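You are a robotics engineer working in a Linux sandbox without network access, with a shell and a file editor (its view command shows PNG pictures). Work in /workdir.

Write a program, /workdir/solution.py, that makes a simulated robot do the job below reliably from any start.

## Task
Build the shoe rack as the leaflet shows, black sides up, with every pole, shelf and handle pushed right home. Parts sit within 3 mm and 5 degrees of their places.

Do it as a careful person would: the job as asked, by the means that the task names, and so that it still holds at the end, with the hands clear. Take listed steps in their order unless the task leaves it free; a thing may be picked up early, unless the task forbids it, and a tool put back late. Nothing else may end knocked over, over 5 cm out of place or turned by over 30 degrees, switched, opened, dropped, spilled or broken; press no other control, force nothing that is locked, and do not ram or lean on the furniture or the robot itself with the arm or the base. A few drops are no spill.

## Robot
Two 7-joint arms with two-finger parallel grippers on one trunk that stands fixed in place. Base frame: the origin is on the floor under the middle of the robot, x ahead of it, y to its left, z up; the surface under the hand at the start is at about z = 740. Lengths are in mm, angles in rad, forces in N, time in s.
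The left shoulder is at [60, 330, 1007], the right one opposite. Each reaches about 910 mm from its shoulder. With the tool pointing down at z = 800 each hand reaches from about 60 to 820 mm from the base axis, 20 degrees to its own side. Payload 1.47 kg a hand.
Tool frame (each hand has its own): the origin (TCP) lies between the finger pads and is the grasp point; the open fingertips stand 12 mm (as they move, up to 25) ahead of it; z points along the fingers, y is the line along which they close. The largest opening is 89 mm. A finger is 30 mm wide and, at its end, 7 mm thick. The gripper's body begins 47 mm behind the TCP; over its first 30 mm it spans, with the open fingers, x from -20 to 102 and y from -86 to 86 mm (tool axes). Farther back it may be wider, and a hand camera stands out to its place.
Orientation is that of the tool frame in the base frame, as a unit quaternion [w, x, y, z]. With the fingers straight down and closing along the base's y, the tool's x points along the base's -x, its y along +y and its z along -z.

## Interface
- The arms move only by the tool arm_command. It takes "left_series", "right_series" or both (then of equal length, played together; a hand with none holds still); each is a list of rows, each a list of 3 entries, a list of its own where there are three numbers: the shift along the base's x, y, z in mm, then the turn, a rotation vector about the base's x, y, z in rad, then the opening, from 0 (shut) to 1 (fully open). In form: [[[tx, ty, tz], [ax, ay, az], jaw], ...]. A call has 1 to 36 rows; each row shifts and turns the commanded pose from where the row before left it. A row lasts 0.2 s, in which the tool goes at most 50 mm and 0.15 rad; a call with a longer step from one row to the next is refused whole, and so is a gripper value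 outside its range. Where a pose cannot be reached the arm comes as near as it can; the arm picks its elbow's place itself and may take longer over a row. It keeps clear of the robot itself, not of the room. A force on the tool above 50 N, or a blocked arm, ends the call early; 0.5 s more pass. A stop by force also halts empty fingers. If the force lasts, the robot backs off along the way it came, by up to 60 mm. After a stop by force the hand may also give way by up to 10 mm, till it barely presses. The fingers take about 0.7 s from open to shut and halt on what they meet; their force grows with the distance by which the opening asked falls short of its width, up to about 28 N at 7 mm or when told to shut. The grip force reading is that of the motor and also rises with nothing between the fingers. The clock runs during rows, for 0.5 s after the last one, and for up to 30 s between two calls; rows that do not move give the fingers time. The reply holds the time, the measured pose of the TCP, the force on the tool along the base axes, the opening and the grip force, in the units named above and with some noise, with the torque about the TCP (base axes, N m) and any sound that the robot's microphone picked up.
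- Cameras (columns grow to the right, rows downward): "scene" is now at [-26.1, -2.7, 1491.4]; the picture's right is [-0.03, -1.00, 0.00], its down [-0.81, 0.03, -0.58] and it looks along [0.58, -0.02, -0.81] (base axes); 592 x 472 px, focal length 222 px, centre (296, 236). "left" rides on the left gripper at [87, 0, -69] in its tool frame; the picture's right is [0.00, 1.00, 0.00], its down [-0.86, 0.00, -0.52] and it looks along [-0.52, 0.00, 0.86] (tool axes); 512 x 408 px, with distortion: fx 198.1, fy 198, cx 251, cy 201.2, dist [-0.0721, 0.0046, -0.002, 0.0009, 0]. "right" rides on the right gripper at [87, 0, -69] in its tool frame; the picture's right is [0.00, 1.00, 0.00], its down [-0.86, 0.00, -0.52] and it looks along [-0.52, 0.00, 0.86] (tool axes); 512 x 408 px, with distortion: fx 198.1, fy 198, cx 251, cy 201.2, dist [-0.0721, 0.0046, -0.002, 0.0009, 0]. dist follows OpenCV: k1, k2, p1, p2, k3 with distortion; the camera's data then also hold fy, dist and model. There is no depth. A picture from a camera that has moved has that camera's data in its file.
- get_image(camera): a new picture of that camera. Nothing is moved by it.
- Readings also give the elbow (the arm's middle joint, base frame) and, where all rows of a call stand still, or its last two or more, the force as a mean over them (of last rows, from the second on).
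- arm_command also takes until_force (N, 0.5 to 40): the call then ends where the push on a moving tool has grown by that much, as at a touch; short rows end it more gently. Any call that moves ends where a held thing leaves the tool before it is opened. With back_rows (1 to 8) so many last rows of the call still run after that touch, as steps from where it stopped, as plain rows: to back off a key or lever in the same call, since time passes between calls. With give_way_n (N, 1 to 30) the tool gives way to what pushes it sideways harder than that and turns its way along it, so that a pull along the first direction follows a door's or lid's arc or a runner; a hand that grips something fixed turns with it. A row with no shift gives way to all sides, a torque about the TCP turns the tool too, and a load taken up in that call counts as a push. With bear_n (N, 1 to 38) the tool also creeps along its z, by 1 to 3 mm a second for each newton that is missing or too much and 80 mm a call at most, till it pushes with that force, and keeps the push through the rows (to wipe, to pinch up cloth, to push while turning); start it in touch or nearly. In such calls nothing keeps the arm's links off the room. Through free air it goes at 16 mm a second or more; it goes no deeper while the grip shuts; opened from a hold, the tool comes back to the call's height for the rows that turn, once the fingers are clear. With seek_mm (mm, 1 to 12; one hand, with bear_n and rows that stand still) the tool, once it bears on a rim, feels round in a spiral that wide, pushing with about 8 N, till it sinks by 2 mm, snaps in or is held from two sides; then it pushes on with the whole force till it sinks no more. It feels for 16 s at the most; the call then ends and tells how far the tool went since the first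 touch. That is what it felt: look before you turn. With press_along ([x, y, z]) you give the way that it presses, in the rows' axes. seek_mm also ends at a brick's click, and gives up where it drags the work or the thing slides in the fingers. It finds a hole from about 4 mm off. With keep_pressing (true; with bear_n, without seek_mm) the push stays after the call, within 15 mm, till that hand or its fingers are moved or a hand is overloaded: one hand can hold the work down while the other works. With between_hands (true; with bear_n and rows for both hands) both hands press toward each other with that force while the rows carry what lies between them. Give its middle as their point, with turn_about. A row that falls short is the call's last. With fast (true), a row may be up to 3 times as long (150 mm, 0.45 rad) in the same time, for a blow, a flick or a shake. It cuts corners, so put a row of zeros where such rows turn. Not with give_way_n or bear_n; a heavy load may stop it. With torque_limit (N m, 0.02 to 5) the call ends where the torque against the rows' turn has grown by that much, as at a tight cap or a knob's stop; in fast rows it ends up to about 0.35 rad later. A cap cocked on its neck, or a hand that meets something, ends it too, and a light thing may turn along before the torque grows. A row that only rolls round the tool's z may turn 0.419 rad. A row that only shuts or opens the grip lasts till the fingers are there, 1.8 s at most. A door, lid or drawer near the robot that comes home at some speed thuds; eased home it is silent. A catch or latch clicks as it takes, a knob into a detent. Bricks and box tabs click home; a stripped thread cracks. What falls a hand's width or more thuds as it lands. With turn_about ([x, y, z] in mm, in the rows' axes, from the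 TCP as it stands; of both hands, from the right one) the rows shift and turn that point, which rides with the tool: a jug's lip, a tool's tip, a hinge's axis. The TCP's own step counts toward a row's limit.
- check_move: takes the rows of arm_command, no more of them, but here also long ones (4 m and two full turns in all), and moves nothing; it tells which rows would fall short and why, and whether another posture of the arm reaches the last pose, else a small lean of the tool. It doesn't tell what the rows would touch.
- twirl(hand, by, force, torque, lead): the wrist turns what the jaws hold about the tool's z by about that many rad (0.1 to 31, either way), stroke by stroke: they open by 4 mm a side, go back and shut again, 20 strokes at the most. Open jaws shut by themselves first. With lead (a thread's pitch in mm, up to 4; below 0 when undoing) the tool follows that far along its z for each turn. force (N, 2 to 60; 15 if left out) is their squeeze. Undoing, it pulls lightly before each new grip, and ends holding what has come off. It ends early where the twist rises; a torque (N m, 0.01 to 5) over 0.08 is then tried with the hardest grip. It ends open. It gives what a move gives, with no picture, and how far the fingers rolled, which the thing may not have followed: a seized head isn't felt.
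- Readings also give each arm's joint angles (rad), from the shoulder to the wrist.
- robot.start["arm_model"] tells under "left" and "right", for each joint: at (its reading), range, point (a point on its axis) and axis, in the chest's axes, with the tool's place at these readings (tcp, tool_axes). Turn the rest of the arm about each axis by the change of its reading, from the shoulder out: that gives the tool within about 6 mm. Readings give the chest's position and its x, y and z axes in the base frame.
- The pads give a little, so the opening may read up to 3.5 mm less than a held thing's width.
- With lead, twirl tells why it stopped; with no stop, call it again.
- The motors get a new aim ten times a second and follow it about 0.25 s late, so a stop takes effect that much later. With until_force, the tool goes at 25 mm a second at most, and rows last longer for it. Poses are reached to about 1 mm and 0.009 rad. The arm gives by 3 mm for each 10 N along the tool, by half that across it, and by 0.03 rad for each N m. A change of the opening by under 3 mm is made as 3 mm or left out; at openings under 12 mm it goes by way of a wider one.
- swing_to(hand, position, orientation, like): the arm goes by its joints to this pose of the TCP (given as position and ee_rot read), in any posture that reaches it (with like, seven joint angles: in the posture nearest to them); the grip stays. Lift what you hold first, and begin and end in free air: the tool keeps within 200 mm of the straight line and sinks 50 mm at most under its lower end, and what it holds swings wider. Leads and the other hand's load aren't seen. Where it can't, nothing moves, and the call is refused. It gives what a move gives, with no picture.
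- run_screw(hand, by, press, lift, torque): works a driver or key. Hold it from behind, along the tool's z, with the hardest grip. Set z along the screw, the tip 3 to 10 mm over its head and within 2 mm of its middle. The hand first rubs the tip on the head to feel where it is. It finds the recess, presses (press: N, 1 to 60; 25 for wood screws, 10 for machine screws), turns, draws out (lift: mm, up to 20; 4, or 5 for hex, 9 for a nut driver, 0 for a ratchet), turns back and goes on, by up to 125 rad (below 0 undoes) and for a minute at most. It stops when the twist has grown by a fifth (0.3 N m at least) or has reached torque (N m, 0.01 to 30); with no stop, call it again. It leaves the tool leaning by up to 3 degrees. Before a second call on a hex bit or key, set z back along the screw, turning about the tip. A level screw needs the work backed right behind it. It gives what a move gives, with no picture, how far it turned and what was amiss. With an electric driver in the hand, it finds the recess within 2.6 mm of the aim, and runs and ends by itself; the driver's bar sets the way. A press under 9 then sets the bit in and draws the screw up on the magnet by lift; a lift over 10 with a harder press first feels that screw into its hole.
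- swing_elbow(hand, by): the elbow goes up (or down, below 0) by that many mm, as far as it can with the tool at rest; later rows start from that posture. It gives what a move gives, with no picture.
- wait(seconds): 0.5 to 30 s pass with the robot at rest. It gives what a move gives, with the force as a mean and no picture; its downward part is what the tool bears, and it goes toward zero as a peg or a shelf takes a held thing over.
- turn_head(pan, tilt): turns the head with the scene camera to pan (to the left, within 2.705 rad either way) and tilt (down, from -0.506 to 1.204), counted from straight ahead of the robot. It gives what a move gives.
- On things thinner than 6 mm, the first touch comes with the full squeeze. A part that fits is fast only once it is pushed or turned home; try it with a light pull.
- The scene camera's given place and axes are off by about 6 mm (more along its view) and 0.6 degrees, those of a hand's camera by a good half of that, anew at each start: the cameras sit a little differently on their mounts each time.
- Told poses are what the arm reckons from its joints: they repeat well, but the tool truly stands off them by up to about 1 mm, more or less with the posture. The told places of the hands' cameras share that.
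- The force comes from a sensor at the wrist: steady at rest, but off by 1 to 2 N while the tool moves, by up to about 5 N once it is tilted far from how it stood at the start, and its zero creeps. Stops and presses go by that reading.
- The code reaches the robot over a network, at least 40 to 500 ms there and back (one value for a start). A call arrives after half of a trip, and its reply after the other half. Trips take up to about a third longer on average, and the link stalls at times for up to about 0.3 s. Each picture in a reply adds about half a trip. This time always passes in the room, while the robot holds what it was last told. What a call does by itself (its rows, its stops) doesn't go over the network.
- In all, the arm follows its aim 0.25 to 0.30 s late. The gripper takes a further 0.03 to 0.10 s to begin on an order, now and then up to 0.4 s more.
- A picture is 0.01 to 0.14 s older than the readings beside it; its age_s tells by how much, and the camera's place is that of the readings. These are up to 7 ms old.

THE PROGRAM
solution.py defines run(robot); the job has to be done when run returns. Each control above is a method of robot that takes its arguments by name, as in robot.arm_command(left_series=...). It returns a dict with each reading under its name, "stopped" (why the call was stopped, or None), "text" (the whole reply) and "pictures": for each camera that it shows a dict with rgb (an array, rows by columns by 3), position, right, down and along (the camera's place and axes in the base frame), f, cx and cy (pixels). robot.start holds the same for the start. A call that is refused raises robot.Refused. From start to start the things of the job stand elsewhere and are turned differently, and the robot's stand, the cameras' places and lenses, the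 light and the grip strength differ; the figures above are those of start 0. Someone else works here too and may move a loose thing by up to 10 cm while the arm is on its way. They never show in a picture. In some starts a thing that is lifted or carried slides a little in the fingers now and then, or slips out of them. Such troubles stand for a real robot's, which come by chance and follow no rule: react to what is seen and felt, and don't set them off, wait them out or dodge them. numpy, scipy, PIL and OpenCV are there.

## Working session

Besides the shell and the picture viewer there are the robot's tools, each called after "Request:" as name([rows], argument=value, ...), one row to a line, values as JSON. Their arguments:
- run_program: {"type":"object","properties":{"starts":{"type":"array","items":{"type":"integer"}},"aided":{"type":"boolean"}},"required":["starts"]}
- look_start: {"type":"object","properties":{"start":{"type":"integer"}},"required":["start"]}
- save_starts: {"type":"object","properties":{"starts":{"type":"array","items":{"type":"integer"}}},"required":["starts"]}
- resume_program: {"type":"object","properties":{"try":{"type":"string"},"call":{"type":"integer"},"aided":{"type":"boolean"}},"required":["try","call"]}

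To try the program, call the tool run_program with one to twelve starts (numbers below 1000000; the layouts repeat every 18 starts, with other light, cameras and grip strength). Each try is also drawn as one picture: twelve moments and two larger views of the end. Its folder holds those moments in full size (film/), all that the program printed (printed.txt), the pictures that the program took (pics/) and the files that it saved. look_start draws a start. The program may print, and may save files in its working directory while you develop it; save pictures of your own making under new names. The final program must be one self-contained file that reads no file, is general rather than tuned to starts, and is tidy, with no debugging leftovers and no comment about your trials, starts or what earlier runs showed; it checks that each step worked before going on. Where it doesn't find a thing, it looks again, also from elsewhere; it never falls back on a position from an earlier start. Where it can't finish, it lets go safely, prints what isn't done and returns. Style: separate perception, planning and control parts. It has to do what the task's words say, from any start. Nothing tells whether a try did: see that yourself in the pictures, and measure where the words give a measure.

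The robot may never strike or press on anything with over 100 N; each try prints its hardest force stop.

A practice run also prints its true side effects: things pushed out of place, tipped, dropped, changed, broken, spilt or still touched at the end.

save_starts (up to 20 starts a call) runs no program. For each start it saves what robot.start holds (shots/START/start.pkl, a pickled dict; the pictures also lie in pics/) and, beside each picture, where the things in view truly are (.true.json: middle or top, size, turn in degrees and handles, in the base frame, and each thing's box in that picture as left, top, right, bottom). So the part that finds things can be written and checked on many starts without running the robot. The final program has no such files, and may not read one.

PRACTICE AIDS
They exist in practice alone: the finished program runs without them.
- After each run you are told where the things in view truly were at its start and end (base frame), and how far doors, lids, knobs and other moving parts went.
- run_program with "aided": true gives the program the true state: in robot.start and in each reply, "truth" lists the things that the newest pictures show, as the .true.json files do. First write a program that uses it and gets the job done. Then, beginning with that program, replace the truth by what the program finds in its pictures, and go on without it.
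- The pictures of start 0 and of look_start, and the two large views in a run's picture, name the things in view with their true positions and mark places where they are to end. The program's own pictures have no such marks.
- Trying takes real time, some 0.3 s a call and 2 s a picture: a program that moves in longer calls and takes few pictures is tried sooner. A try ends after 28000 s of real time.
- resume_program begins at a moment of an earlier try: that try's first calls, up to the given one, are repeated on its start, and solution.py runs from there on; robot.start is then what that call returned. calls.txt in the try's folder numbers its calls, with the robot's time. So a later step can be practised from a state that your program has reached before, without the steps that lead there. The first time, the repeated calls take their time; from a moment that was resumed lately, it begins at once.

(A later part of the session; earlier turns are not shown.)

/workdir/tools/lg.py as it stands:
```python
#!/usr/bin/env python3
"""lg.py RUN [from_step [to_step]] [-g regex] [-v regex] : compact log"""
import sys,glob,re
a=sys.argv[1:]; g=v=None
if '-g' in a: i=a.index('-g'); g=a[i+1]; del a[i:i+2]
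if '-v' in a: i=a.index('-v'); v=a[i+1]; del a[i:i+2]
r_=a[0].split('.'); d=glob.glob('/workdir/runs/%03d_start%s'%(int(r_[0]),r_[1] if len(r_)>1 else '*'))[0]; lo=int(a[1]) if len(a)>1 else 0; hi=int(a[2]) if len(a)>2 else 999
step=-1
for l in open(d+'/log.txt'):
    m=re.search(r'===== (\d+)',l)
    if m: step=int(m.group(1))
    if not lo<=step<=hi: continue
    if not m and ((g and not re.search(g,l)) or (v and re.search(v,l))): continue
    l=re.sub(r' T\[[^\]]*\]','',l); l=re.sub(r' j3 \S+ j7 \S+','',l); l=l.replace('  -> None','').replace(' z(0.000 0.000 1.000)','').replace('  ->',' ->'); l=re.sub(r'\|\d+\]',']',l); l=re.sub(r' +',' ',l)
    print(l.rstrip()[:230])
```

Request:
run_program(starts=[40,53,54,60,62,63,64,66,70,56,57,59], aided=true)

```text
start 40: the program ran to its end; ended at 1212 s after 727 calls; force stops 0; side effects: none; picture: runs/046_start40/film.png
truly, at the start (base frame, mm): cloth shelf middle [484.0, -45.0, 763.0], turned -90.0 degrees; cloth shelf middle [479.0, 466.0, 763.0], turned 1.0 degrees; cloth shelf middle [490.0, -511.0, 763.0], turned 0.0 degrees; steel pole middle [683.0, 124.0, 825.0], turned -93.0 degrees; steel pole middle [683.0, 73.0, 825.0], turned -92.0 degrees; steel pole middle [678.0, 26.0, 825.0], turned -92.0 degrees; steel pole middle [676.0, -25.0, 825.0], turned -92.0 degrees; sleeved panel middle [494.0, 240.0, 812.0], turned -98.0 degrees; sleeved panel middle [458.0, -301.0, 812.0], turned -91.0 degrees; steel pole middle [674.0, -75.0, 825.0], turned -92.0 degrees; steel pole middle [675.0, -123.0, 825.0], turned -92.0 degrees; steel pole middle [674.0, -177.0, 825.0], turned -93.0 degrees; steel pole middle [672.0, -225.0, 825.0], turned -92.0 degrees; sleeved panel middle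 [501.0, 290.0, 812.0], turned -98.0 degrees; sleeved panel middle [457.0, -351.0, 812.0], turned -91.0 degrees; rack handle middle [294.0, 97.0, 748.0], turned -4.0 degrees
truly, at the end (base frame, mm): cloth shelf middle [486.0, -46.0, 763.0], turned -89.0 degrees; cloth shelf middle [486.0, -46.0, 934.0], turned -90.0 degrees; cloth shelf middle [486.0, -46.0, 1105.0], turned 90.0 degrees; sleeved panel middle [485.0, 157.0, 846.0], turned -90.0 degrees; sleeved panel middle [488.0, -249.0, 846.0], turned -89.0 degrees; sleeved panel middle [485.0, 156.0, 1017.0], turned -90.0 degrees; sleeved panel middle [488.0, -247.0, 1017.0], turned -90.0 degrees; rack handle middle [484.0, 156.0, 1152.0], turned 90.0 degrees; rack handle middle [487.0, -249.0, 1151.0], turned -90.0 degrees
NOT DONE []
calls 727 clock 1212.1 cpu 23

start 53: the program ran to its end; ended at 1224 s after 694 calls; force stops 0; side effects: none; picture: runs/046_start53/film.png
truly, at the start (base frame, mm): cloth shelf middle [530.0, -120.0, 763.0], turned -90.0 degrees; cloth shelf middle [529.0, 360.0, 763.0], turned 1.0 degrees; cloth shelf middle [632.0, -586.0, 763.0], turned -1.0 degrees; steel pole middle [686.0, 28.0, 825.0], turned -79.0 degrees; steel pole middle [699.0, -21.0, 825.0], turned -79.0 degrees; steel pole middle [705.0, -68.0, 825.0], turned -79.0 degrees; steel pole middle [715.0, -118.0, 825.0], turned -79.0 degrees; sleeved panel middle [569.0, 153.0, 812.0], turned -94.0 degrees; sleeved panel middle [624.0, -386.0, 812.0], turned -92.0 degrees; steel pole middle [725.0, -167.0, 825.0], turned -79.0 degrees; steel pole middle [737.0, -214.0, 825.0], turned -79.0 degrees; steel pole middle [749.0, -266.0, 825.0], turned -79.0 degrees; steel pole middle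 [758.0, -313.0, 825.0], turned -79.0 degrees; sleeved panel middle [572.0, 203.0, 812.0], turned -94.0 degrees; sleeved panel middle [622.0, -436.0, 812.0], turned -92.0 degrees; rack handle middle [337.0, 23.0, 748.0], turned 9.0 degrees
truly, at the end (base frame, mm): cloth shelf middle [531.0, -120.0, 763.0], turned -90.0 degrees; cloth shelf middle [531.0, -120.0, 934.0], turned -90.0 degrees; cloth shelf middle [530.0, -120.0, 1106.0], turned 90.0 degrees; sleeved panel middle [530.0, 82.0, 846.0], turned -90.0 degrees; sleeved panel middle [532.0, -323.0, 846.0], turned -90.0 degrees; steel pole middle [430.0, -323.0, 1020.0], turned -69.0 degrees; sleeved panel middle [531.0, 81.0, 1017.0], turned -90.0 degrees; sleeved panel middle [531.0, -324.0, 1017.0], turned -90.0 degrees; rack handle middle [530.0, 81.0, 1158.0], turned 90.0 degrees; rack handle middle [334.0, -228.0, 748.0], turned -4.0 degrees
(step 17 call 621) left handle: the part slipped out of the left hand
(step 17 call 633) left handle: the handle was not found
(step 17 call 644) left handle: the handle was not found
(step 17 call 656) left handle: the handle was not found
(step 17 call 667) left handle: the handle was not found
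(step 17 call 678) left handle: the handle was not found
(step 17 call 690) left handle: the handle was not found
NOT DONE ['left handle']
calls 694 clock 1224.1 cpu 106

start 54: the program ran to its end; ended at 1050 s after 699 calls; force stops 0; side effects: none; picture: runs/046_start54/film.png
truly, at the start (base frame, mm): cloth shelf middle [461.0, -37.0, 763.0], turned -90.0 degrees; cloth shelf middle [470.0, 460.0, 763.0], turned 1.0 degrees; cloth shelf middle [473.0, -503.0, 763.0], turned -1.0 degrees; steel pole middle [667.0, 102.0, 825.0], turned -86.0 degrees; steel pole middle [674.0, 52.0, 825.0], turned -86.0 degrees; steel pole middle [675.0, 5.0, 825.0], turned -86.0 degrees; steel pole middle [679.0, -46.0, 825.0], turned -86.0 degrees; sleeved panel middle [525.0, 258.0, 812.0], turned -88.0 degrees; sleeved panel middle [470.0, -299.0, 812.0], turned -90.0 degrees; steel pole middle [683.0, -96.0, 825.0], turned -86.0 degrees; steel pole middle [689.0, -144.0, 825.0], turned -86.0 degrees; steel pole middle [694.0, -197.0, 825.0], turned -86.0 degrees; steel pole middle [698.0, -245.0, 825.0], turned -86.0 degrees; sleeved panel middle [524.0, 308.0, 812.0], turned -88.0 degrees; sleeved panel middle [470.0, -349.0, 812.0], turned -90.0 degrees; rack handle middle [279.0, 130.0, 748.0], turned -1.0 degrees
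truly, at the end (base frame, mm): cloth shelf middle [464.0, -37.0, 763.0], turned -90.0 degrees; cloth shelf middle [463.0, -37.0, 934.0], turned -90.0 degrees; cloth shelf middle [463.0, -37.0, 1105.0], turned 90.0 degrees; sleeved panel middle [465.0, 165.0, 846.0], turned -90.0 degrees; sleeved panel middle [462.0, -240.0, 846.0], turned -90.0 degrees; steel pole middle [361.0, -239.0, 1019.0], turned -157.0 degrees; sleeved panel middle [464.0, 165.0, 1017.0], turned -90.0 degrees; sleeved panel middle [463.0, -239.0, 1017.0], turned -90.0 degrees; rack handle middle [464.0, 166.0, 1152.0], turned 90.0 degrees; rack handle middle [462.0, -239.0, 1151.0], turned -90.0 degrees
NOT DONE []
calls 699 clock 1050.2 cpu 23

start 60: the program ran to its end; ended at 1091 s after 740 calls; force stops 0; side effects: none; picture: runs/046_start60/film.png
truly, at the start (base frame, mm): cloth shelf middle [480.0, -13.0, 763.0], turned -92.0 degrees; cloth shelf middle [468.0, 462.0, 763.0], turned -2.0 degrees; cloth shelf middle [446.0, -478.0, 763.0], turned 1.0 degrees; steel pole middle [699.0, 145.0, 825.0], turned -92.0 degrees; steel pole middle [700.0, 95.0, 825.0], turned -92.0 degrees; steel pole middle [697.0, 48.0, 825.0], turned -92.0 degrees; steel pole middle [695.0, -3.0, 825.0], turned -92.0 degrees; sleeved panel middle [519.0, 245.0, 812.0], turned -86.0 degrees; sleeved panel middle [505.0, -272.0, 812.0], turned -86.0 degrees; steel pole middle [694.0, -53.0, 825.0], turned -92.0 degrees; steel pole middle [695.0, -101.0, 825.0], turned -92.0 degrees; steel pole middle [695.0, -155.0, 825.0], turned -92.0 degrees; steel pole middle [693.0, -203.0, 825.0], turned -92.0 degrees; sleeved panel middle [516.0, 294.0, 812.0], turned -86.0 degrees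; sleeved panel middle [509.0, -322.0, 812.0], turned -86.0 degrees; rack handle middle [297.0, 164.0, 748.0], turned 0.0 degrees
truly, at the end (base frame, mm): cloth shelf middle [472.0, -49.0, 763.0], turned -88.0 degrees; cloth shelf middle [472.0, -49.0, 934.0], turned -88.0 degrees; cloth shelf middle [471.0, -49.0, 1105.0], turned 92.0 degrees; sleeved panel middle [464.0, 153.0, 846.0], turned -87.0 degrees; sleeved panel middle [480.0, -253.0, 846.0], turned -88.0 degrees; steel pole middle [379.0, -256.0, 1019.0], turned -134.0 degrees; sleeved panel middle [463.0, 152.0, 1017.0], turned -88.0 degrees; sleeved panel middle [480.0, -252.0, 1017.0], turned -87.0 degrees; rack handle middle [463.0, 153.0, 1152.0], turned 92.0 degrees; rack handle middle [480.0, -251.0, 1151.0], turned -88.0 degrees
(step 18 call 681) right handle: the socket was not where it was expected
NOT DONE []
calls 740 clock 1090.8 cpu 23

start 62: the program ran to its end; ended at 1198 s after 736 calls; force stops 0; side effects: none; picture: runs/046_start62/film.png
truly, at the start (base frame, mm): cloth shelf middle [476.0, -22.0, 763.0], turned -90.0 degrees; cloth shelf middle [481.0, 455.0, 763.0], turned -178.0 degrees; cloth shelf middle [501.0, -504.0, 763.0], turned 2.0 degrees; steel pole middle [715.0, 141.0, 825.0], turned -98.0 degrees; steel pole middle [710.0, 90.0, 825.0], turned -98.0 degrees; steel pole middle [701.0, 44.0, 825.0], turned -98.0 degrees; steel pole middle [694.0, -7.0, 825.0], turned -98.0 degrees; sleeved panel middle [475.0, 251.0, 812.0], turned -92.0 degrees; sleeved panel middle [551.0, -276.0, 812.0], turned -89.0 degrees; steel pole middle [687.0, -56.0, 825.0], turned -98.0 degrees; steel pole middle [683.0, -104.0, 825.0], turned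 -98.0 degrees; steel pole middle [677.0, -158.0, 825.0], turned -98.0 degrees; steel pole middle [670.0, -205.0, 825.0], turned -98.0 degrees; sleeved panel middle [476.0, 301.0, 812.0], turned -92.0 degrees; sleeved panel middle [552.0, -326.0, 812.0], turned -89.0 degrees; rack handle middle [285.0, 97.0, 748.0], turned 3.0 degrees
truly, at the end (base frame, mm): cloth shelf middle [477.0, -24.0, 763.0], turned -89.0 degrees; cloth shelf middle [477.0, -24.0, 934.0], turned 91.0 degrees; cloth shelf middle [477.0, -24.0, 1105.0], turned 91.0 degrees; sleeved panel middle [475.0, 178.0, 846.0], turned -89.0 degrees; sleeved panel middle [480.0, -227.0, 846.0], turned -89.0 degrees; sleeved panel middle [475.0, 179.0, 1017.0], turned -89.0 degrees; sleeved panel middle [480.0, -226.0, 1017.0], turned -89.0 degrees; rack handle middle [474.0, 178.0, 1152.0], turned 91.0 degrees; rack handle middle [480.0, -227.0, 1151.0], turned -89.0 degrees
NOT DONE []
calls 736 clock 1198.1 cpu 23

start 63: the program ran to its end; ended at 1106 s after 765 calls; force stops 0; side effects: none; picture: runs/046_start63/film.png
truly, at the start (base frame, mm): cloth shelf middle [480.0, -70.0, 763.0], turned -90.0 degrees; cloth shelf middle [475.0, 405.0, 763.0], turned 0.0 degrees; cloth shelf middle [462.0, -534.0, 763.0], turned 7.0 degrees; steel pole middle [665.0, 95.0, 825.0], turned -93.0 degrees; steel pole middle [665.0, 44.0, 825.0], turned -93.0 degrees; steel pole middle [660.0, -3.0, 825.0], turned -93.0 degrees; steel pole middle [657.0, -54.0, 825.0], turned -93.0 degrees; sleeved panel middle [555.0, 204.0, 812.0], turned -86.0 degrees; sleeved panel middle [552.0, -315.0, 812.0], turned -91.0 degrees; steel pole middle [655.0, -104.0, 825.0], turned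 -93.0 degrees; steel pole middle [655.0, -152.0, 825.0], turned -93.0 degrees; steel pole middle [653.0, -206.0, 825.0], turned -93.0 degrees; steel pole middle [650.0, -254.0, 825.0], turned -93.0 degrees; sleeved panel middle [552.0, 254.0, 812.0], turned -86.0 degrees; sleeved panel middle [551.0, -365.0, 812.0], turned -91.0 degrees; rack handle middle [292.0, 93.0, 748.0], turned -6.0 degrees
truly, at the end (base frame, mm): cloth shelf middle [483.0, -71.0, 763.0], turned -89.0 degrees; cloth shelf middle [482.0, -71.0, 934.0], turned -89.0 degrees; cloth shelf middle [482.0, -71.0, 1105.0], turned 90.0 degrees; sleeved panel middle [481.0, 132.0, 846.0], turned -89.0 degrees; sleeved panel middle [484.0, -273.0, 846.0], turned -89.0 degrees; sleeved panel middle [481.0, 131.0, 1017.0], turned -90.0 degrees; sleeved panel middle [485.0, -272.0, 1017.0], turned -89.0 degrees; rack handle middle [480.0, 132.0, 1152.0], turned 90.0 degrees; rack handle middle [484.0, -273.0, 1151.0], turned -90.0 degrees
(step 9 call 240) shelf 2: the part slipped out of the left hand
(step 9 call 266) shelf 2: the part slipped out of the left hand
NOT DONE []
calls 765 clock 1105.7 cpu 25

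start 64: the program ran to its end; ended at 1117 s after 716 calls; force stops 0; side effects: none; picture: runs/046_start64/film.png
truly, at the start (base frame, mm): cloth shelf middle [480.0, -20.0, 763.0], turned -90.0 degrees; cloth shelf middle [446.0, 461.0, 763.0], turned -3.0 degrees; cloth shelf middle [549.0, -495.0, 763.0], turned 0.0 degrees; steel pole middle [695.0, 138.0, 825.0], turned -97.0 degrees; steel pole middle [691.0, 88.0, 825.0], turned -97.0 degrees; steel pole middle [683.0, 41.0, 825.0], turned -97.0 degrees; steel pole middle [677.0, -9.0, 825.0], turned -97.0 degrees; sleeved panel middle [524.0, 239.0, 812.0], turned -97.0 degrees; sleeved panel middle [523.0, -288.0, 812.0], turned -85.0 degrees; steel pole middle [671.0, -59.0, 825.0], turned -97.0 degrees; steel pole middle [668.0, -107.0, 825.0], turned -97.0 degrees; steel pole middle [663.0, -161.0, 825.0], turned -97.0 degrees; steel pole middle [657.0, -208.0, 825.0], turned -97.0 degrees; sleeved panel middle [530.0, 289.0, 812.0], turned -97.0 degrees; sleeved panel middle [527.0, -337.0, 812.0], turned -85.0 degrees; rack handle middle [299.0, 176.0, 748.0], turned -9.0 degrees
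truly, at the end (base frame, mm): cloth shelf middle [484.0, -19.0, 763.0], turned -90.0 degrees; cloth shelf middle [484.0, -19.0, 934.0], turned -90.0 degrees; cloth shelf middle [483.0, -19.0, 1105.0], turned 90.0 degrees; sleeved panel middle [485.0, 184.0, 846.0], turned -91.0 degrees; sleeved panel middle [483.0, -220.0, 846.0], turned -90.0 degrees; steel pole middle [381.0, -221.0, 1019.0], turned -126.0 degrees; sleeved panel middle [486.0, 184.0, 1017.0], turned -90.0 degrees; sleeved panel middle [482.0, -220.0, 1017.0], turned -90.0 degrees; rack handle middle [485.0, 184.0, 1152.0], turned 90.0 degrees; rack handle middle [482.0, -221.0, 1151.0], turned -90.0 degrees
NOT DONE []
calls 716 clock 1117.0 cpu 23

start 66: the program ran to its end; ended at 1231 s after 746 calls; force stops 0; side effects: none; picture: runs/046_start66/film.png
truly, at the start (base frame, mm): cloth shelf middle [498.0, 65.0, 763.0], turned -91.0 degrees; cloth shelf middle [472.0, 522.0, 763.0], turned 0.0 degrees; cloth shelf middle [562.0, -409.0, 763.0], turned -178.0 degrees; steel pole middle [717.0, 195.0, 825.0], turned -97.0 degrees; steel pole middle [713.0, 144.0, 825.0], turned -96.0 degrees; steel pole middle [706.0, 97.0, 825.0], turned -96.0 degrees; steel pole middle [700.0, 47.0, 825.0], turned -96.0 degrees; sleeved panel middle [483.0, 327.0, 812.0], turned -91.0 degrees; sleeved panel middle [510.0, -196.0, 812.0], turned -96.0 degrees; steel pole middle [694.0, -3.0, 825.0], turned -96.0 degrees; steel pole middle [692.0, -51.0, 825.0], turned -96.0 degrees; steel pole middle [687.0, -105.0, 825.0], turned -97.0 degrees; steel pole middle [681.0, -152.0, 825.0], turned -96.0 degrees; sleeved panel middle [484.0, 377.0, 812.0], turned -91.0 degrees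; sleeved panel middle [505.0, -246.0, 812.0], turned -96.0 degrees; rack handle middle [294.0, 208.0, 748.0], turned -1.0 degrees
truly, at the end (base frame, mm): cloth shelf middle [499.0, 66.0, 763.0], turned -90.0 degrees; cloth shelf middle [499.0, 65.0, 934.0], turned -90.0 degrees; cloth shelf middle [499.0, 65.0, 1105.0], turned -90.0 degrees; sleeved panel middle [501.0, 268.0, 846.0], turned -91.0 degrees; sleeved panel middle [497.0, -137.0, 846.0], turned -91.0 degrees; steel pole middle [396.0, -136.0, 1019.0], turned -117.0 degrees; sleeved panel middle [501.0, 268.0, 1017.0], turned -90.0 degrees; sleeved panel middle [497.0, -137.0, 1017.0], turned -90.0 degrees; rack handle middle [500.0, 267.0, 1152.0], turned 90.0 degrees; rack handle middle [497.0, -137.0, 1151.0], turned -90.0 degrees
NOT DONE []
calls 746 clock 1231.2 cpu 23

start 70: the program ran to its end; ended at 1135 s after 723 calls; force stops 0; side effects: none; picture: runs/046_start70/film.png
truly, at the start (base frame, mm): cloth shelf middle [480.0, -20.0, 763.0], turned -90.0 degrees; cloth shelf middle [481.0, 435.0, 763.0], turned 1.0 degrees; cloth shelf middle [529.0, -478.0, 763.0], turned 0.0 degrees; steel pole middle [666.0, 167.0, 825.0], turned -87.0 degrees; steel pole middle [671.0, 117.0, 825.0], turned -87.0 degrees; steel pole middle [670.0, 70.0, 825.0], turned -87.0 degrees; steel pole middle [673.0, 19.0, 825.0], turned -87.0 degrees; sleeved panel middle [504.0, 231.0, 812.0], turned -87.0 degrees; sleeved panel middle [492.0, -270.0, 812.0], turned -89.0 degrees; steel pole middle [675.0, -31.0, 825.0], turned -87.0 degrees; steel pole middle [680.0, -79.0, 825.0], turned -87.0 degrees; steel pole middle [683.0, -133.0, 825.0], turned -88.0 degrees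; steel pole middle [685.0, -181.0, 825.0], turned -87.0 degrees; sleeved panel middle [502.0, 281.0, 812.0], turned -87.0 degrees; sleeved panel middle [493.0, -320.0, 812.0], turned -89.0 degrees; rack handle middle [307.0, 171.0, 748.0], turned 3.0 degrees
truly, at the end (base frame, mm): cloth shelf middle [487.0, -21.0, 763.0], turned -92.0 degrees; cloth shelf middle [487.0, -21.0, 934.0], turned -92.0 degrees; cloth shelf middle [486.0, -22.0, 1105.0], turned 88.0 degrees; sleeved panel middle [495.0, 181.0, 846.0], turned -92.0 degrees; sleeved panel middle [480.0, -224.0, 846.0], turned -92.0 degrees; steel pole middle [378.0, -220.0, 1019.0], turned -139.0 degrees; sleeved panel middle [494.0, 181.0, 1017.0], turned -92.0 degrees; sleeved panel middle [480.0, -224.0, 1017.0], turned -92.0 degrees; rack handle middle [494.0, 181.0, 1152.0], turned 88.0 degrees; rack handle middle [479.0, -224.0, 1151.0], turned -92.0 degrees
NOT DONE []
calls 723 clock 1135.3 cpu 23

start 56: the program ran to its end; ended at 1332 s after 737 calls; force stops 0; side effects: none; picture: runs/046_start56/film.png
truly, at the start (base frame, mm): cloth shelf middle [501.0, -74.0, 763.0], turned -92.0 degrees; cloth shelf middle [471.0, 409.0, 763.0], turned 0.0 degrees; cloth shelf middle [472.0, -548.0, 763.0], turned 3.0 degrees; steel pole middle [663.0, 73.0, 825.0], turned -91.0 degrees; steel pole middle [665.0, 22.0, 825.0], turned -91.0 degrees; steel pole middle [662.0, -25.0, 825.0], turned -91.0 degrees; steel pole middle [661.0, -76.0, 825.0], turned -91.0 degrees; sleeved panel middle [476.0, 186.0, 812.0], turned -94.0 degrees; sleeved panel middle [493.0, -333.0, 812.0], turned -92.0 degrees; steel pole middle [660.0, -126.0, 825.0], turned -91.0 degrees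; steel pole middle [662.0, -174.0, 825.0], turned -91.0 degrees; steel pole middle [663.0, -228.0, 825.0], turned -91.0 degrees; steel pole middle [662.0, -276.0, 825.0], turned -91.0 degrees; sleeved panel middle [480.0, 236.0, 812.0], turned -94.0 degrees; sleeved panel middle [492.0, -383.0, 812.0], turned -92.0 degrees; rack handle middle [293.0, 71.0, 748.0], turned 0.0 degrees
truly, at the end (base frame, mm): cloth shelf middle [505.0, -76.0, 763.0], turned -92.0 degrees; cloth shelf middle [505.0, -76.0, 934.0], turned -92.0 degrees; cloth shelf middle [504.0, -76.0, 1105.0], turned 88.0 degrees; sleeved panel middle [512.0, 127.0, 846.0], turned -92.0 degrees; sleeved panel middle [498.0, -279.0, 846.0], turned -92.0 degrees; steel pole middle [396.0, -274.0, 1019.0], turned -92.0 degrees; sleeved panel middle [511.0, 126.0, 1017.0], turned -92.0 degrees; sleeved panel middle [498.0, -279.0, 1017.0], turned -92.0 degrees; rack handle middle [511.0, 127.0, 1152.0], turned 88.0 degrees; rack handle middle [497.0, -278.0, 1151.0], turned -92.0 degrees
NOT DONE []
calls 737 clock 1331.7 cpu 23

start 57: the program ran to its end; ended at 1082 s after 727 calls; force stops 0; side effects: none; picture: runs/046_start57/film.png
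truly, at the start (base frame, mm): cloth shelf middle [482.0, 36.0, 763.0], turned -92.0 degrees; cloth shelf middle [468.0, 514.0, 763.0], turned 1.0 degrees; cloth shelf middle [504.0, -454.0, 763.0], turned -1.0 degrees; steel pole middle [689.0, 180.0, 825.0], turned -94.0 degrees; steel pole middle [688.0, 130.0, 825.0], turned -94.0 degrees; steel pole middle [683.0, 83.0, 825.0], turned -94.0 degrees; steel pole middle [679.0, 32.0, 825.0], turned -94.0 degrees; sleeved panel middle [549.0, 298.0, 812.0], turned -92.0 degrees; sleeved panel middle [533.0, -241.0, 812.0], turned -88.0 degrees; steel pole middle [675.0, -18.0, 825.0], turned -94.0 degrees; steel pole middle [675.0, -66.0, 825.0], turned -94.0 degrees; steel pole middle [672.0, -120.0, 825.0], turned -94.0 degrees; steel pole middle [669.0, -168.0, 825.0], turned -94.0 degrees; sleeved panel middle [551.0, 348.0, 812.0], turned -92.0 degrees; sleeved panel middle [534.0, -291.0, 812.0], turned -88.0 degrees; rack handle middle [281.0, 183.0, 748.0], turned 6.0 degrees
truly, at the end (base frame, mm): cloth shelf middle [482.0, 37.0, 763.0], turned -92.0 degrees; cloth shelf middle [482.0, 37.0, 934.0], turned -92.0 degrees; cloth shelf middle [482.0, 37.0, 1105.0], turned 88.0 degrees; sleeved panel middle [489.0, 239.0, 846.0], turned -92.0 degrees; sleeved panel middle [476.0, -165.0, 846.0], turned -92.0 degrees; steel pole middle [374.0, -162.0, 1019.0], turned -116.0 degrees; sleeved panel middle [489.0, 240.0, 1017.0], turned -92.0 degrees; sleeved panel middle [476.0, -164.0, 1017.0], turned -92.0 degrees; rack handle middle [488.0, 239.0, 1152.0], turned 88.0 degrees; rack handle middle [475.0, -166.0, 1151.0], turned -92.0 degrees
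NOT DONE []
calls 727 clock 1081.5 cpu 23

start 59: the program ran to its end; ended at 1215 s after 724 calls; force stops 0; side effects: none; picture: runs/046_start59/film.png
truly, at the start (base frame, mm): cloth shelf middle [486.0, -18.0, 763.0], turned -89.0 degrees; cloth shelf middle [475.0, 455.0, 763.0], turned 0.0 degrees; cloth shelf middle [662.0, -508.0, 763.0], turned -179.0 degrees; steel pole middle [648.0, 176.0, 825.0], turned -90.0 degrees; steel pole middle [650.0, 125.0, 825.0], turned -90.0 degrees; steel pole middle [648.0, 78.0, 825.0], turned -90.0 degrees; steel pole middle [648.0, 27.0, 825.0], turned -90.0 degrees; sleeved panel middle [562.0, 248.0, 812.0], turned -97.0 degrees; sleeved panel middle [480.0, -287.0, 812.0], turned -85.0 degrees; steel pole middle [648.0, -23.0, 825.0], turned -90.0 degrees; steel pole middle [650.0, -71.0, 825.0], turned -90.0 degrees; steel pole middle [651.0, -125.0, 825.0], turned -90.0 degrees; steel pole middle [651.0, -173.0, 825.0], turned -90.0 degrees; sleeved panel middle [568.0, 298.0, 812.0], turned -97.0 degrees; sleeved panel middle [485.0, -336.0, 812.0], turned -85.0 degrees; rack handle middle [301.0, 123.0, 748.0], turned 3.0 degrees
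truly, at the end (base frame, mm): cloth shelf middle [487.0, -22.0, 763.0], turned -89.0 degrees; cloth shelf middle [487.0, -22.0, 934.0], turned -89.0 degrees; cloth shelf middle [487.0, -22.0, 1105.0], turned -89.0 degrees; sleeved panel middle [484.0, 180.0, 846.0], turned -89.0 degrees; sleeved panel middle [491.0, -225.0, 846.0], turned -89.0 degrees; steel pole middle [389.0, -226.0, 1019.0], turned -92.0 degrees; sleeved panel middle [483.0, 181.0, 1017.0], turned -90.0 degrees; sleeved panel middle [491.0, -224.0, 1017.0], turned -89.0 degrees; rack handle middle [483.0, 180.0, 1152.0], turned 91.0 degrees; rack handle middle [490.0, -225.0, 1151.0], turned -89.0 degrees
NOT DONE []
calls 724 clock 1215.0 cpu 23
```

```bash
cd /workdir; python3 tools/lg.py 46.53 17 17 -v 'route|best_' | head -50
```

```text
[576] ===== 17 left handle
[577] travel right at <421.7 -442.4 1220.0 y-21.69 z(0.044 -0.004 -0.999)> F[ 0.2 -0.3 0.1] o0.0 sw2
[578] travel right at <298.4 -560.9 1179.8 y-43.90 z(-0.003 -0.001 -1.000)> F[-0.1 0.1 0. ] o0.0 sw13
[579] travel left at <299.1 319.5 1179.5 y-2.86 z(-0.002 -0.004 -1.000)> F[-0.7 0.4 1.3] o0.0 sw2
[580] grip -> 25.900 left at <299.1 319.5 1179.6 y-2.41 z(-0.002 -0.004 -1.000)> F[-0.6 0.2 1.2] o25.9 sw2
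[581] travel left at <308.0 226.1 1083.4 y28.67 z(0.126 0.030 -0.992)> F[-0.7 0.2 1.2] o25.9 sw-29
[582] travel left at <316.0 132.0 987.3 y60.51 z(0.224 0.128 -0.966)> F[-0.8 0.4 1.2] o25.9 sw-47
[583] >> left hand out of reach, approached as far as the arm can: row 1
[583] raise_elbow left at <316.2 132.5 987.5 y60.36 z(0.226 0.124 -0.966)> F[-0.5 0.4 1.2] o25.9 sw-12
[584] travel left at <324.8 38.6 891.4 y93.30 z(0.257 0.252 -0.933)> F[-0.6 0.3 1.3] o25.9 sw-5
[585] view 585 left
[585] find_on_table -> (<313.3 20.3 748.5 y8.30>, 0.840)
[585] find_handle -> <313.3 20.3 748.5 y8.30>
[586] travel left at <359.7 35.4 800.7 y98.53 z(0.207 0.027 -0.978)> F[-0.8 0.2 1.1] o25.9 sw4
[587] view 587 left
[591] align left at <361.2 35.9 800.5 y98.52 z(0.208 0.025 -0.978)> F[-0.8 0.1 1.3] o25.9 sw4
[592] touch -> True left at <360.9 35.7 768.5 y98.53 z(0.205 0.025 -0.978)> F[-1. 0.7 1.7] o25.9 sw2
[594] grip -> 14.700 left at <361.0 35.9 769.7 y98.53 z(0.205 0.025 -0.978)> F[-0.7 0.3 1.4] o14.7 sw2
[596] travel left at <310.3 171.5 1057.1 y98.52 z(0.207 0.024 -0.978)> F[-0.5 0.7 1.1] o14.7 sw-7
[597] travel left at <355.3 166.5 1114.7 y67.28 z(0.295 0.069 -0.953)> F[-0.8 0.2 1. ] o14.7 sw-2
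[598] travel left at <400.3 160.5 1170.7 y35.03 z(0.388 0.064 -0.920)> F[-0.7 0.4 1.4] o14.7 sw4
[599] travel left at <445.0 156.0 1228.1 y0.25 z(0.455 0.001 -0.890)> F[-0.6 0.3 0.7] o14.7 sw10
[600] view 600 left
[600] HELD handle truth-belief [-0.9 -1.5 0.2] tilt 102 yaw -152.0
[600] find_sockets -> {(-1, 1):[ 428.1 82.2 1128. ], (1, 1):[ 631.5 82.8 1128. ]}
[601] travel left at <452.1 79.6 1228.3 y3.31 z(0.234 -0.448 -0.863)> F[-0.5 0.2 0.5] o14.7 sw14
[602] travel left at <458.0 3.8 1223.3 y-0.05 z(-0.002 -0.803 -0.596)> F[-0.7 0.2 0.9] o14.7 sw13
[603] view 603 left
[603] HELD handle truth-belief [-0.6 -0.7 1.3] tilt 50 yaw 90.0
[603] find_held_handle -> <449.4 26.9 1174.7 y-90.25 z(-0.004 0.643 0.766)>
[604] travel left at <497.8 53.0 1263.2 y-0.34 z(-0.005 -0.979 -0.204)> F[-0.3 0.2 0.9] o14.7 sw16
[605] travel left at <538.3 105.0 1218.4 y0.27 z(0.004 -0.973 0.232)> F[-0.8 0.9 1. ] o14.7 sw-14
[606] travel left at <538.3 104.7 1197.3 y0.09 z(0.001 -0.973 0.232)> F[-0.7 0.1 1.2] o14.7 sw-16
[610] align left at <539.3 103.9 1196.6 y-0.39 z(-0.007 -0.973 0.230)> F[-0.8 0.2 1.2] o14.7 sw-17
[611] steady_force -> [-1. 0.4 1.2] left at <539.3 104.3 1196.6 y-0.32 z(-0.006 -0.973 0.230)> F[-1. 0.4 1.2] o14.7 sw-17
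[612] touch -> True left at <539.4 104.8 1183.2 y-0.23 z(-0.004 -0.973 0.229)> F[-0.7 0.1 2. ] o14.7 sw-19
[620] press -> (1176.432, 38.500) left at <539.8 107.2 1176.7 y-0.03 z(-0.002 -0.971 0.240)> F[-1. 3.2 9.6] o13.1 sw-20
[621] >> stopped in row 3 (left hand): the held thing left the tool; the commanded pose is now the measured one
[621] EXC Mishap('the part slipped out of the left hand')
[621] ===== 17 left handle
[622] travel left at <459.4 176.9 1177.9 y-0.94 z(-0.011 -0.933 -0.360)> F[-0.2 0.5 1.2] o0.0 sw25
[623] >> left hand out of reach, approached as far as the arm can: row 1
[623] raise_elbow left at <459.0 176.5 1177.9 y-0.94 z(-0.011 -0.933 -0.360)> F[-0.6 0.7 1.5] o0.0 sw10
[624] travel left at <378.9 248.3 1179.5 y-1.76 z(-0.004 -0.564 -0.826)> F[-0.8 0.3 1.2] o0.0 sw15
[625] travel left at <299.0 319.7 1180.9 y-2.18 z(-0.002 0.002 -1.000)> F[-0.4 -0.2 1.1] o0.0 sw6
[626] grip -> 25.900 left at <299.1 319.7 1181.1 y-2.29 z(-0.004 0.002 -1.000)> F[-0.6 0.4 1.2] o25.9 sw6
[627] travel left at <307.9 223.9 1083.8 y31.63 z(0.131 0.051 -0.990)> F[-0.3 0.2 1.4] o25.9 sw-27
[628] travel left at <316.6 126.8 987.9 y66.56 z(0.206 0.159 -0.965)> F[-0.6 0.5 1.2] o25.9 sw-43
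[629] >> left hand out of reach, approached as far as the arm can: row 1
[629] raise_elbow left at <316.3 126.9 988.1 y66.38 z(0.204 0.155 -0.967)> F[-0.4 0.4 1.4] o25.9 sw-14Exception ignored on flushing sys.stdout:
BrokenPipeError: [Errno 32] Broken pipe
```

```bash
cd /workdir; python3 tools/lg.py 46.60 17 18 -v 'route|best_' | head -90
```

```text
[581] ===== 17 left handle
[582] travel right at <395.4 -333.6 1220.0 y-6.21 z(0.048 0.003 -0.999)> F[-0.5 0.8 0.5] o0.0 sw18
[583] travel right at <299.6 -454.6 1179.7 y-27.54 z(0.001 -0.004 -1.000)> F[-0.5 0.9 0.5] o0.0 sw39
[584] >> right hand out of reach, approached as far as the arm can: row 1
[584] raise_elbow right at <299.5 -454.2 1180.0 y-27.54 z(0.001 -0.004 -1.000)> F[-0.7 0.3 0.2] o0.0 sw15
[585] travel left at <400.7 305.4 1221.3 y1.73 z(0.050 -0.009 -0.999)> F[-0.4 -0.5 0.5] o0.0 sw8
[586] travel left at <299.3 425.1 1180.9 y21.79 z(0.006 0.001 -1.000)> F[-0.2 -0.4 0. ] o0.0 sw28
[587] grip -> 26.000 left at <299.5 425.0 1180.8 y21.79 z(0.006 0.001 -1.000)> F[-0.2 -0.4 0.2] o26.0 sw28
[588] travel left at <291.5 278.9 1036.3 y56.32 z(0.172 0.091 -0.981)> F[-0.5 0.1 0.2] o26.0 sw-21
[589] travel left at <282.9 133.0 892.9 y92.63 z(0.256 0.261 -0.931)> F[-0.4 0.8 0.8] o26.0 sw-45
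[590] >> left hand out of reach, approached as far as the arm can: row 1
[590] raise_elbow left at <283.0 132.8 892.6 y92.52 z(0.256 0.258 -0.932)> F[-0.5 1. 0.6] o26.0 sw-13
[591] view 591 left
[591] find_on_table -> (<272.3 164.7 748.5 y-0.38>, 0.815)
[591] find_handle -> <272.3 164.7 748.5 y-0.38>
[592] travel left at <321.3 171.9 801.7 y89.97 z(0.208 0.008 -0.978)> F[-0.6 0.3 0.2] o26.0 sw-3
[593] view 593 left
[593] align left at <321.3 171.9 801.7 y89.97 z(0.208 0.008 -0.978)> F[-0.6 0.3 0.2] o26.0 sw-3
[594] touch -> True left at <321.6 172.3 768.4 y89.95 z(0.208 0.005 -0.978)> F[-1.5 1.2 3.4] o26.0 sw-2
[596] grip -> 14.700 left at <321.4 172.3 769.3 y89.97 z(0.211 0.008 -0.977)> F[-0.6 0.2 0. ] o14.7 sw-2
[598] travel left at <272.8 285.1 1057.1 y89.93 z(0.209 0.001 -0.978)> F[-0.4 0.4 -0.1] o14.7 sw13
[599] travel left at <318.3 277.9 1114.4 y61.01 z(0.294 0.044 -0.955)> F[-0.7 0.7 -0.1] o14.7 sw19
[600] travel left at <362.8 271.7 1171.0 y31.03 z(0.385 0.040 -0.922)> F[-0.6 1.2 -0.2] o14.7 sw27
[601] travel left at <408.6 264.4 1228.1 y-1.79 z(0.457 -0.013 -0.890)> F[-1. 1.3 -0.4] o14.7 sw36
[602] view 602 left
[602] HELD handle truth-belief [-0.6 0.6 0.5] tilt 102 yaw -153.0
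[602] find_sockets -> {(-1, 1):[ 385.9 191.5 1128. ], (1, 1):[ 589.4 186.4 1128. ]}
[603] travel left at <411.1 187.9 1228.1 y1.46 z(0.222 -0.455 -0.862)> F[-0.4 -0.1 -1. ] o14.7 sw44
[604] >> left hand out of reach, approached as far as the arm can: row 1
[604] raise_elbow left at <411.1 188.3 1227.7 y1.58 z(0.223 -0.455 -0.862)> F[-0.6 -0.1 -1.2] o14.7 sw18
[605] travel left at <414.3 111.8 1222.6 y-0.97 z(-0.010 -0.805 -0.593)> F[-0.3 -1. -2.2] o14.7 sw19
[606] view 606 left
[606] HELD handle truth-belief [-0.6 0.1 0.3] tilt 50 yaw 89.0
[606] find_held_handle -> <407.1 135.0 1174.6 y-91.75 z(0.015 0.644 0.765)>
[607] travel left at <455.9 160.3 1262.5 y-0.98 z(-0.017 -0.981 -0.196)> F[-0.5 -1. -3. ] o14.7 sw22
[608] travel left at <496.8 209.4 1217.2 y-1.24 z(-0.021 -0.972 0.236)> F[-0.6 -0.6 -2.9] o14.7 sw-7
[609] travel left at <496.6 209.6 1196.1 y-1.24 z(-0.021 -0.972 0.236)> F[-0.7 -0.2 -3.1] o14.7 sw-11
[613] align left at <496.4 210.2 1196.3 y-1.22 z(-0.018 -0.973 0.229)> F[-0.8 -0.6 -3.2] o14.7 sw-11
[614] steady_force -> [-0.6 -0.5 -3.1] left at <496.6 210.3 1196.2 y-1.22 z(-0.018 -0.973 0.229)> F[-0.6 -0.5 -3.1] o14.7 sw-11
[615] touch -> True left at <496.0 210.7 1182.9 y-0.98 z(-0.017 -0.972 0.233)> F[-0.5 -0.7 -2.5] o14.7 sw-13
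[621] press -> (1178.032, 43.900) left at <495.5 211.2 1174.3 y-0.98 z(-0.017 -0.973 0.232)> F[-0.6 -0.6 -1.3] o14.7 sw-13
[623] steady_force -> [-0.6 -0.8 -6.2] left at <496.0 210.9 1176.8 y-0.98 z(-0.017 -0.973 0.229)> F[-0.6 -0.8 -6.2] o14.7 sw-13
[625] grip -> 29.600 left at <495.7 211.4 1174.0 y-1.07 z(-0.018 -0.972 0.233)> F[-0.6 -0.6 -2.8] o29.6 sw-14
[627] grip -> 0.000 left at <496.4 270.1 1159.2 y-1.07 z(-0.018 -0.972 0.233)> F[-0.7 -0.7 -2.7] o0.0 sw-22
[628] travel left at <497.2 242.7 1184.1 y-4.96 z(-0.050 -0.936 -0.348)> F[-0.5 -0.6 -2.3] o0.0 sw-22
[629] travel left at <498.5 213.6 1209.2 y-11.38 z(-0.011 -0.576 -0.817)> F[-0.2 -0.9 -1.4] o0.0 sw-45
[630] >> left hand out of reach, approached as far as the arm can: row 1
[630] raise_elbow left at <498.4 213.8 1208.9 y-11.39 z(-0.011 -0.577 -0.817)> F[-0.4 -0.9 -1.4] o0.0 sw-23
[631] travel left at <499.4 185.7 1233.6 y-17.97 z(0.083 -0.025 -0.996)> F[-0.5 0. -0.2] o0.0 sw-48
[632] >> left hand out of reach, approached as far as the arm can: row 1
[632] raise_elbow left at <499.2 185.7 1233.4 y-17.96 z(0.083 -0.027 -0.996)> F[-0.3 0. -0.2] o0.0 sw-14
[632] align left at <499.2 185.7 1233.4 y-17.96 z(0.083 -0.027 -0.996)> F[-0.3 0. -0.2] o0.0 sw-14
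[633] touch -> True left at <499.3 185.5 1213.2 y-17.96 z(0.081 -0.027 -0.996)> F[-0.4 -0.2 0.1] o0.0 sw9
[638] press -> (1185.678, 42.700) left at <498.5 185.9 1211.6 y-17.95 z(0.082 -0.031 -0.996)> F[-0.3 -0.3 3.3] o0.0 sw10
[639] travel left at <500.7 184.8 1232.9 y-17.96 z(0.086 -0.030 -0.996)> F[-0.2 -0.1 -0.4] o0.0 sw-14
[639] press_home -> -0.322
[640] travel left at <560.9 184.5 1234.7 y-16.17 z(0.255 -0.068 -0.965)> F[-0.7 0.3 0.1] o0.0 sw-18
[640] align left at <560.9 184.5 1234.7 y-16.17 z(0.255 -0.068 -0.965)> F[-0.7 0.3 0.1] o0.0 sw-18
[641] touch -> True left at <561.2 184.7 1214.2 y-16.17 z(0.255 -0.068 -0.965)> F[-0.6 0.4 0.4] o0.0 sw-13
[646] press -> (1185.593, 35.600) left at <560.3 185.8 1213.8 y-16.13 z(0.250 -0.069 -0.966)> F[-0.5 0.1 3.3] o0.0 sw-12
[647] travel left at <560.3 185.2 1234.9 y-16.13 z(0.250 -0.069 -0.966)> F[-0.6 0.2 -0.1] o0.0 sw-18
[647] press_home -> -0.407
[648] travel left at <434.0 186.5 1232.8 y-20.88 z(0.083 -0.036 -0.996)> F[-0.6 -0.4 -0.6] o0.0 sw-35
[649] >> left hand out of reach, approached as far as the arm can: row 1
[649] raise_elbow left at <434.3 186.6 1232.8 y-20.88 z(0.081 -0.033 -0.996)> F[-0.3 -0.1 -0.1] o0.0 sw-9
[649] align left at <434.3 186.6 1232.8 y-20.88 z(0.081 -0.033 -0.996)> F[-0.3 -0.1 -0.1] o0.0 sw-9
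[650] touch -> True left at <434.3 185.5 1212.1 y-20.88 z(0.081 -0.035 -0.996)> F[-0.4 -0.3 0.5] o0.0 sw-19
[655] press -> (1185.630, 35.600) left at <434.0 185.8 1211.8 y-20.89 z(0.084 -0.030 -0.996)> F[-0.1 -0.3 3. ] o0.0 sw-23
[656] travel left at <434.9 187.6 1232.8 y-20.89 z(0.084 -0.032 -0.996)> F[-0.4 -0.2 -0.3] o0.0 sw-21
[656] press_home -> -0.370
[656] ===== 18 right handle
[657] travel left at <367.0 306.4 1273.0 y0.36 z(0.046 -0.012 -0.999)> F[-0.4 -0.4 -0.3] o0.0 sw-27
[658] travel left at <299.9 426.6 1179.6 y21.68 z(-0.002 -0.002 -1.000)> F[-0.2 -0.6 0.1] o0.0 sw-29
[659] swing_to left at <299.8 425.9 1179.8 y22.15 z(0.000 -0.000 -1.000)> F[-0.3 -0.4 -0.2] o0.0 sw1
[660] grip -> 26.000 right at <299.3 -454.7 1180.1 y-27.54 z(0.001 -0.004 -1.000)> F[-0.2 0.8 0.4] o26.0 sw15
[661] travel right at <287.1 -304.0 1035.9 y-60.64 z(0.163 -0.099 -0.982)> F[-0.8 0.6 1.2] o26.0 sw-35
[662] >> right hand out of reach, approached as far as the arm can: row 1
[662] raise_elbow right at <287.4 -304.1 1035.8 y-60.74 z(0.162 -0.101 -0.982)> F[-0.8 0.4 0.9] o26.0 sw-5
[663] travel right at <275.2 -153.4 892.0 y-95.74 z(0.243 -0.271 -0.932)> F[-0.6 -0.3 1.6] o26.0 sw-37
[664] >> right hand out of reach, approached as far as the arm can: row 1
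[664] raise_elbow right at <275.5 -153.4 892.1 y-95.63 z(0.243 -0.268 -0.932)> F[-0.7 0.1 2. ] o26.0 sw-5
[665] view 665 right
[665] find_on_table -> (<282.5 -95.2 748.5 y0.68>, 0.778)
[665] find_handle -> <282.5 -95.2 748.5 y0.68>
[666] travel right at <331.4 -104.1 800.5 y-89.61 z(0.201 -0.001 -0.980)> F[-0.9 0.9 0.5] o26.0 sw-0
[667] view 667 right
[669] align right at <332.1 -103.0 800.6 y-89.74 z(0.203 0.003 -0.979)> F[-1.3 0.9 0.9] o26.0 sw-0
[670] touch -> True right at <332.1 -102.8 768.1 y-89.76 z(0.203 0.000 -0.979)> F[-1.4 0.9 1.6] o26.0 sw0
[672] grip -> 14.700 right at <331.8 -102.8 769.0 y-89.76 z(0.203 0.000 -0.979)> F[-1.3 1.2 0.9] o14.7 sw0
[674] travel right at <255.2 -301.0 1057.0 y-89.58 z(0.203 0.004 -0.979)> F[-1.2 1.5 0.8] o14.7 sw39
```

```bash
cd /workdir; python3 tools/lg.py 46.60 18 18 -v 'best_' | sed -n 18,60p; grep -a '^\[6[0-9][0-9]' runs/046_start53/log.txt | sed -n '/^\[610/,/^\[621/p' | cut -c1-220; sed -n '612,623p' runs/046_start53/calls.txt | cut -c1-260
```

```text
[666] travel right at <331.4 -104.1 800.5 y-89.61 z(0.201 -0.001 -0.980)> F[-0.9 0.9 0.5] o26.0 sw-0
[667] view 667 right
[669] align right at <332.1 -103.0 800.6 y-89.74 z(0.203 0.003 -0.979)> F[-1.3 0.9 0.9] o26.0 sw-0
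[670] touch -> True right at <332.1 -102.8 768.1 y-89.76 z(0.203 0.000 -0.979)> F[-1.4 0.9 1.6] o26.0 sw0
[672] grip -> 14.700 right at <331.8 -102.8 769.0 y-89.76 z(0.203 0.000 -0.979)> F[-1.3 1.2 0.9] o14.7 sw0
[673] route [(255, -301, 1057)] gap -7 stretch 286
[674] travel right at <255.2 -301.0 1057.0 y-89.58 z(0.203 0.004 -0.979)> F[-1.2 1.5 0.8] o14.7 sw39
[674] route [(390, -290, 1228)] gap 60 stretch 435
[675] travel right at <300.6 -297.5 1114.6 y-61.57 z(0.286 -0.052 -0.957)> F[-1.5 0.9 0.9] o14.7 sw40
[676] travel right at <345.7 -292.6 1170.9 y-32.98 z(0.376 -0.054 -0.925)> F[-1.7 0.8 1.6] o14.7 sw46
[677] travel right at <390.6 -288.9 1227.8 y-1.19 z(0.457 -0.009 -0.890)> F[-2.2 0.9 1.1] o14.7 sw56
[678] >> right hand out of reach, approached as far as the arm can: row 1
[678] raise_elbow right at <390.3 -288.7 1227.6 y-1.29 z(0.455 -0.011 -0.890)> F[-1.9 1. 1.2] o14.7 sw22
[679] view 679 right
[679] HELD handle truth-belief [ 73.3 469.7 -59. ] tilt 0 yaw 93.0
[679] find_sockets -> {}
[679] route [(397, -215, 1317)] gap 79 stretch 554
[680] travel right at <397.4 -214.3 1317.5 y19.15 z(0.322 0.114 -0.940)> F[-1.7 1.2 0.5] o14.7 sw16
[681] view 681 right
[681] HELD handle truth-belief [ 58.4 394.4 -148.9] tilt 0 yaw 93.0
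[681] find_on_table -> (<471.3 -47.9 1082.0 y2.87>, 0.846)
[681] find_shelf_outline -> (<471.3 -48.3 1082.0 y2.84>, 0.866)
[681] find_rack_end -> (<471.3 -48.1 1082.0 y2.82>, 0.900)
[681] track_rack -> 35.875
[681] EXC Mishap('the socket was not where it was expected')
[681] ===== 18 right handle
[681] route [(400, -330, 1228)] gap 78 stretch 554
[682] travel right at <399.6 -328.8 1228.1 y3.32 z(0.453 0.025 -0.891)> F[-2.2 1. 1.3] o14.7 sw33
[683] view 683 right
[683] HELD handle truth-belief [ 61.8 509.8 -59.5] tilt 0 yaw 93.0
[683] find_sockets -> {(-1, -1):[ 378.9 -255.9 1128. ], (1, -1):[ 582.5 -245.5 1128. ]}
[683] route [(400, -330, 1228), (405, -176, 1228), (405, -176, 1223)] gap 33 stretch 468
[684] travel right at <402.2 -252.2 1229.4 y-0.13 z(0.209 0.461 -0.862)> F[-2.3 3. 0.2] o14.7 sw38
[685] >> right hand out of reach, approached as far as the arm can: row 1
[685] raise_elbow right at <402.5 -252.3 1229.0 y-0.09 z(0.207 0.460 -0.864)> F[-2. 2.8 -0.2] o14.7 sw20
[686] travel right at <404.8 -175.4 1223.2 y2.82 z(-0.037 0.800 -0.599)> F[-2.3 3.3 -0.2] o14.7 sw19
[687] view 687 right
[687] HELD handle truth-belief [ 65.8 333. -40.3] tilt 0 yaw 93.0
[687] find_held_handle -> <399.0 -199.5 1175.8 y93.60 z(0.028 -0.633 0.774)>
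[687] route [(405, -176, 1263), (489, -272, 1263), (489, -272, 1217)] gap 24 stretch 477
[688] travel right at <447.2 -223.7 1263.6 y2.70 z(-0.046 0.979 -0.198)> F[-3.1 3.2 0.8] o14.7 sw16
[689] travel right at <488.7 -271.9 1217.8 y2.54 z(-0.043 0.968 0.247)> F[-3.9 2.9 2.6] o14.7 sw-11
[690] travel right at <488.4 -271.3 1196.5 y2.54 z(-0.043 0.968 0.247)> F[-4.1 2.8 2.6] o14.7 sw-13
[610|1021] align  -> None left at <539.3 103.9 1196.6 y-0.39 z(-0.007 -0.973 0.230)> F[-0.8  0.2  1.2] T[0.24, 0.04, 0.16] o14.7 j3 -1.26 j7 -0.48 sw-17
[611|1022] steady_force  -> [-1.   0.4  1.2] left at <539.3 104.3 1196.6 y-0.32 z(-0.006 -0.973 0.230)> F[-1.   0.4  1.2] T[0.26, 0.05, 0.18] o14.7 j3 -1.26 j7 -0.48 sw-17
[612|1025] touch  -> True left at <539.4 104.8 1183.2 y-0.23 z(-0.004 -0.973 0.229)> F[-0.7  0.1  2. ] T[0.23, 0.04, 0.17] o14.7 j3 -1.25 j7 -0.51 sw-19
[620|1035] press  -> (1176.432, 38.500) left at <539.8 107.2 1176.7 y-0.03 z(-0.002 -0.971 0.240)> F[-1.   3.2  9.6] T[0.13, 0.16, 0.07] o13.1 j3 -1.23 j7 -0.53 sw-20
[621|1037]   >> stopped in row 3 (left hand): the held thing left the tool; the commanded pose is now the measured one
612 1025.0 s arm_command
613 1026.3 s arm_command
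614 1027.7 s arm_command
615 1029.1 s arm_command
616 1030.2 s arm_command
617 1031.4 s arm_command
618 1032.4 s arm_command
619 1033.3 s arm_command
620 1035.1 s arm_command
621 1036.7 s arm_command
622 1038.7 s arm_command
623 1040.2 s swing_elbow
```

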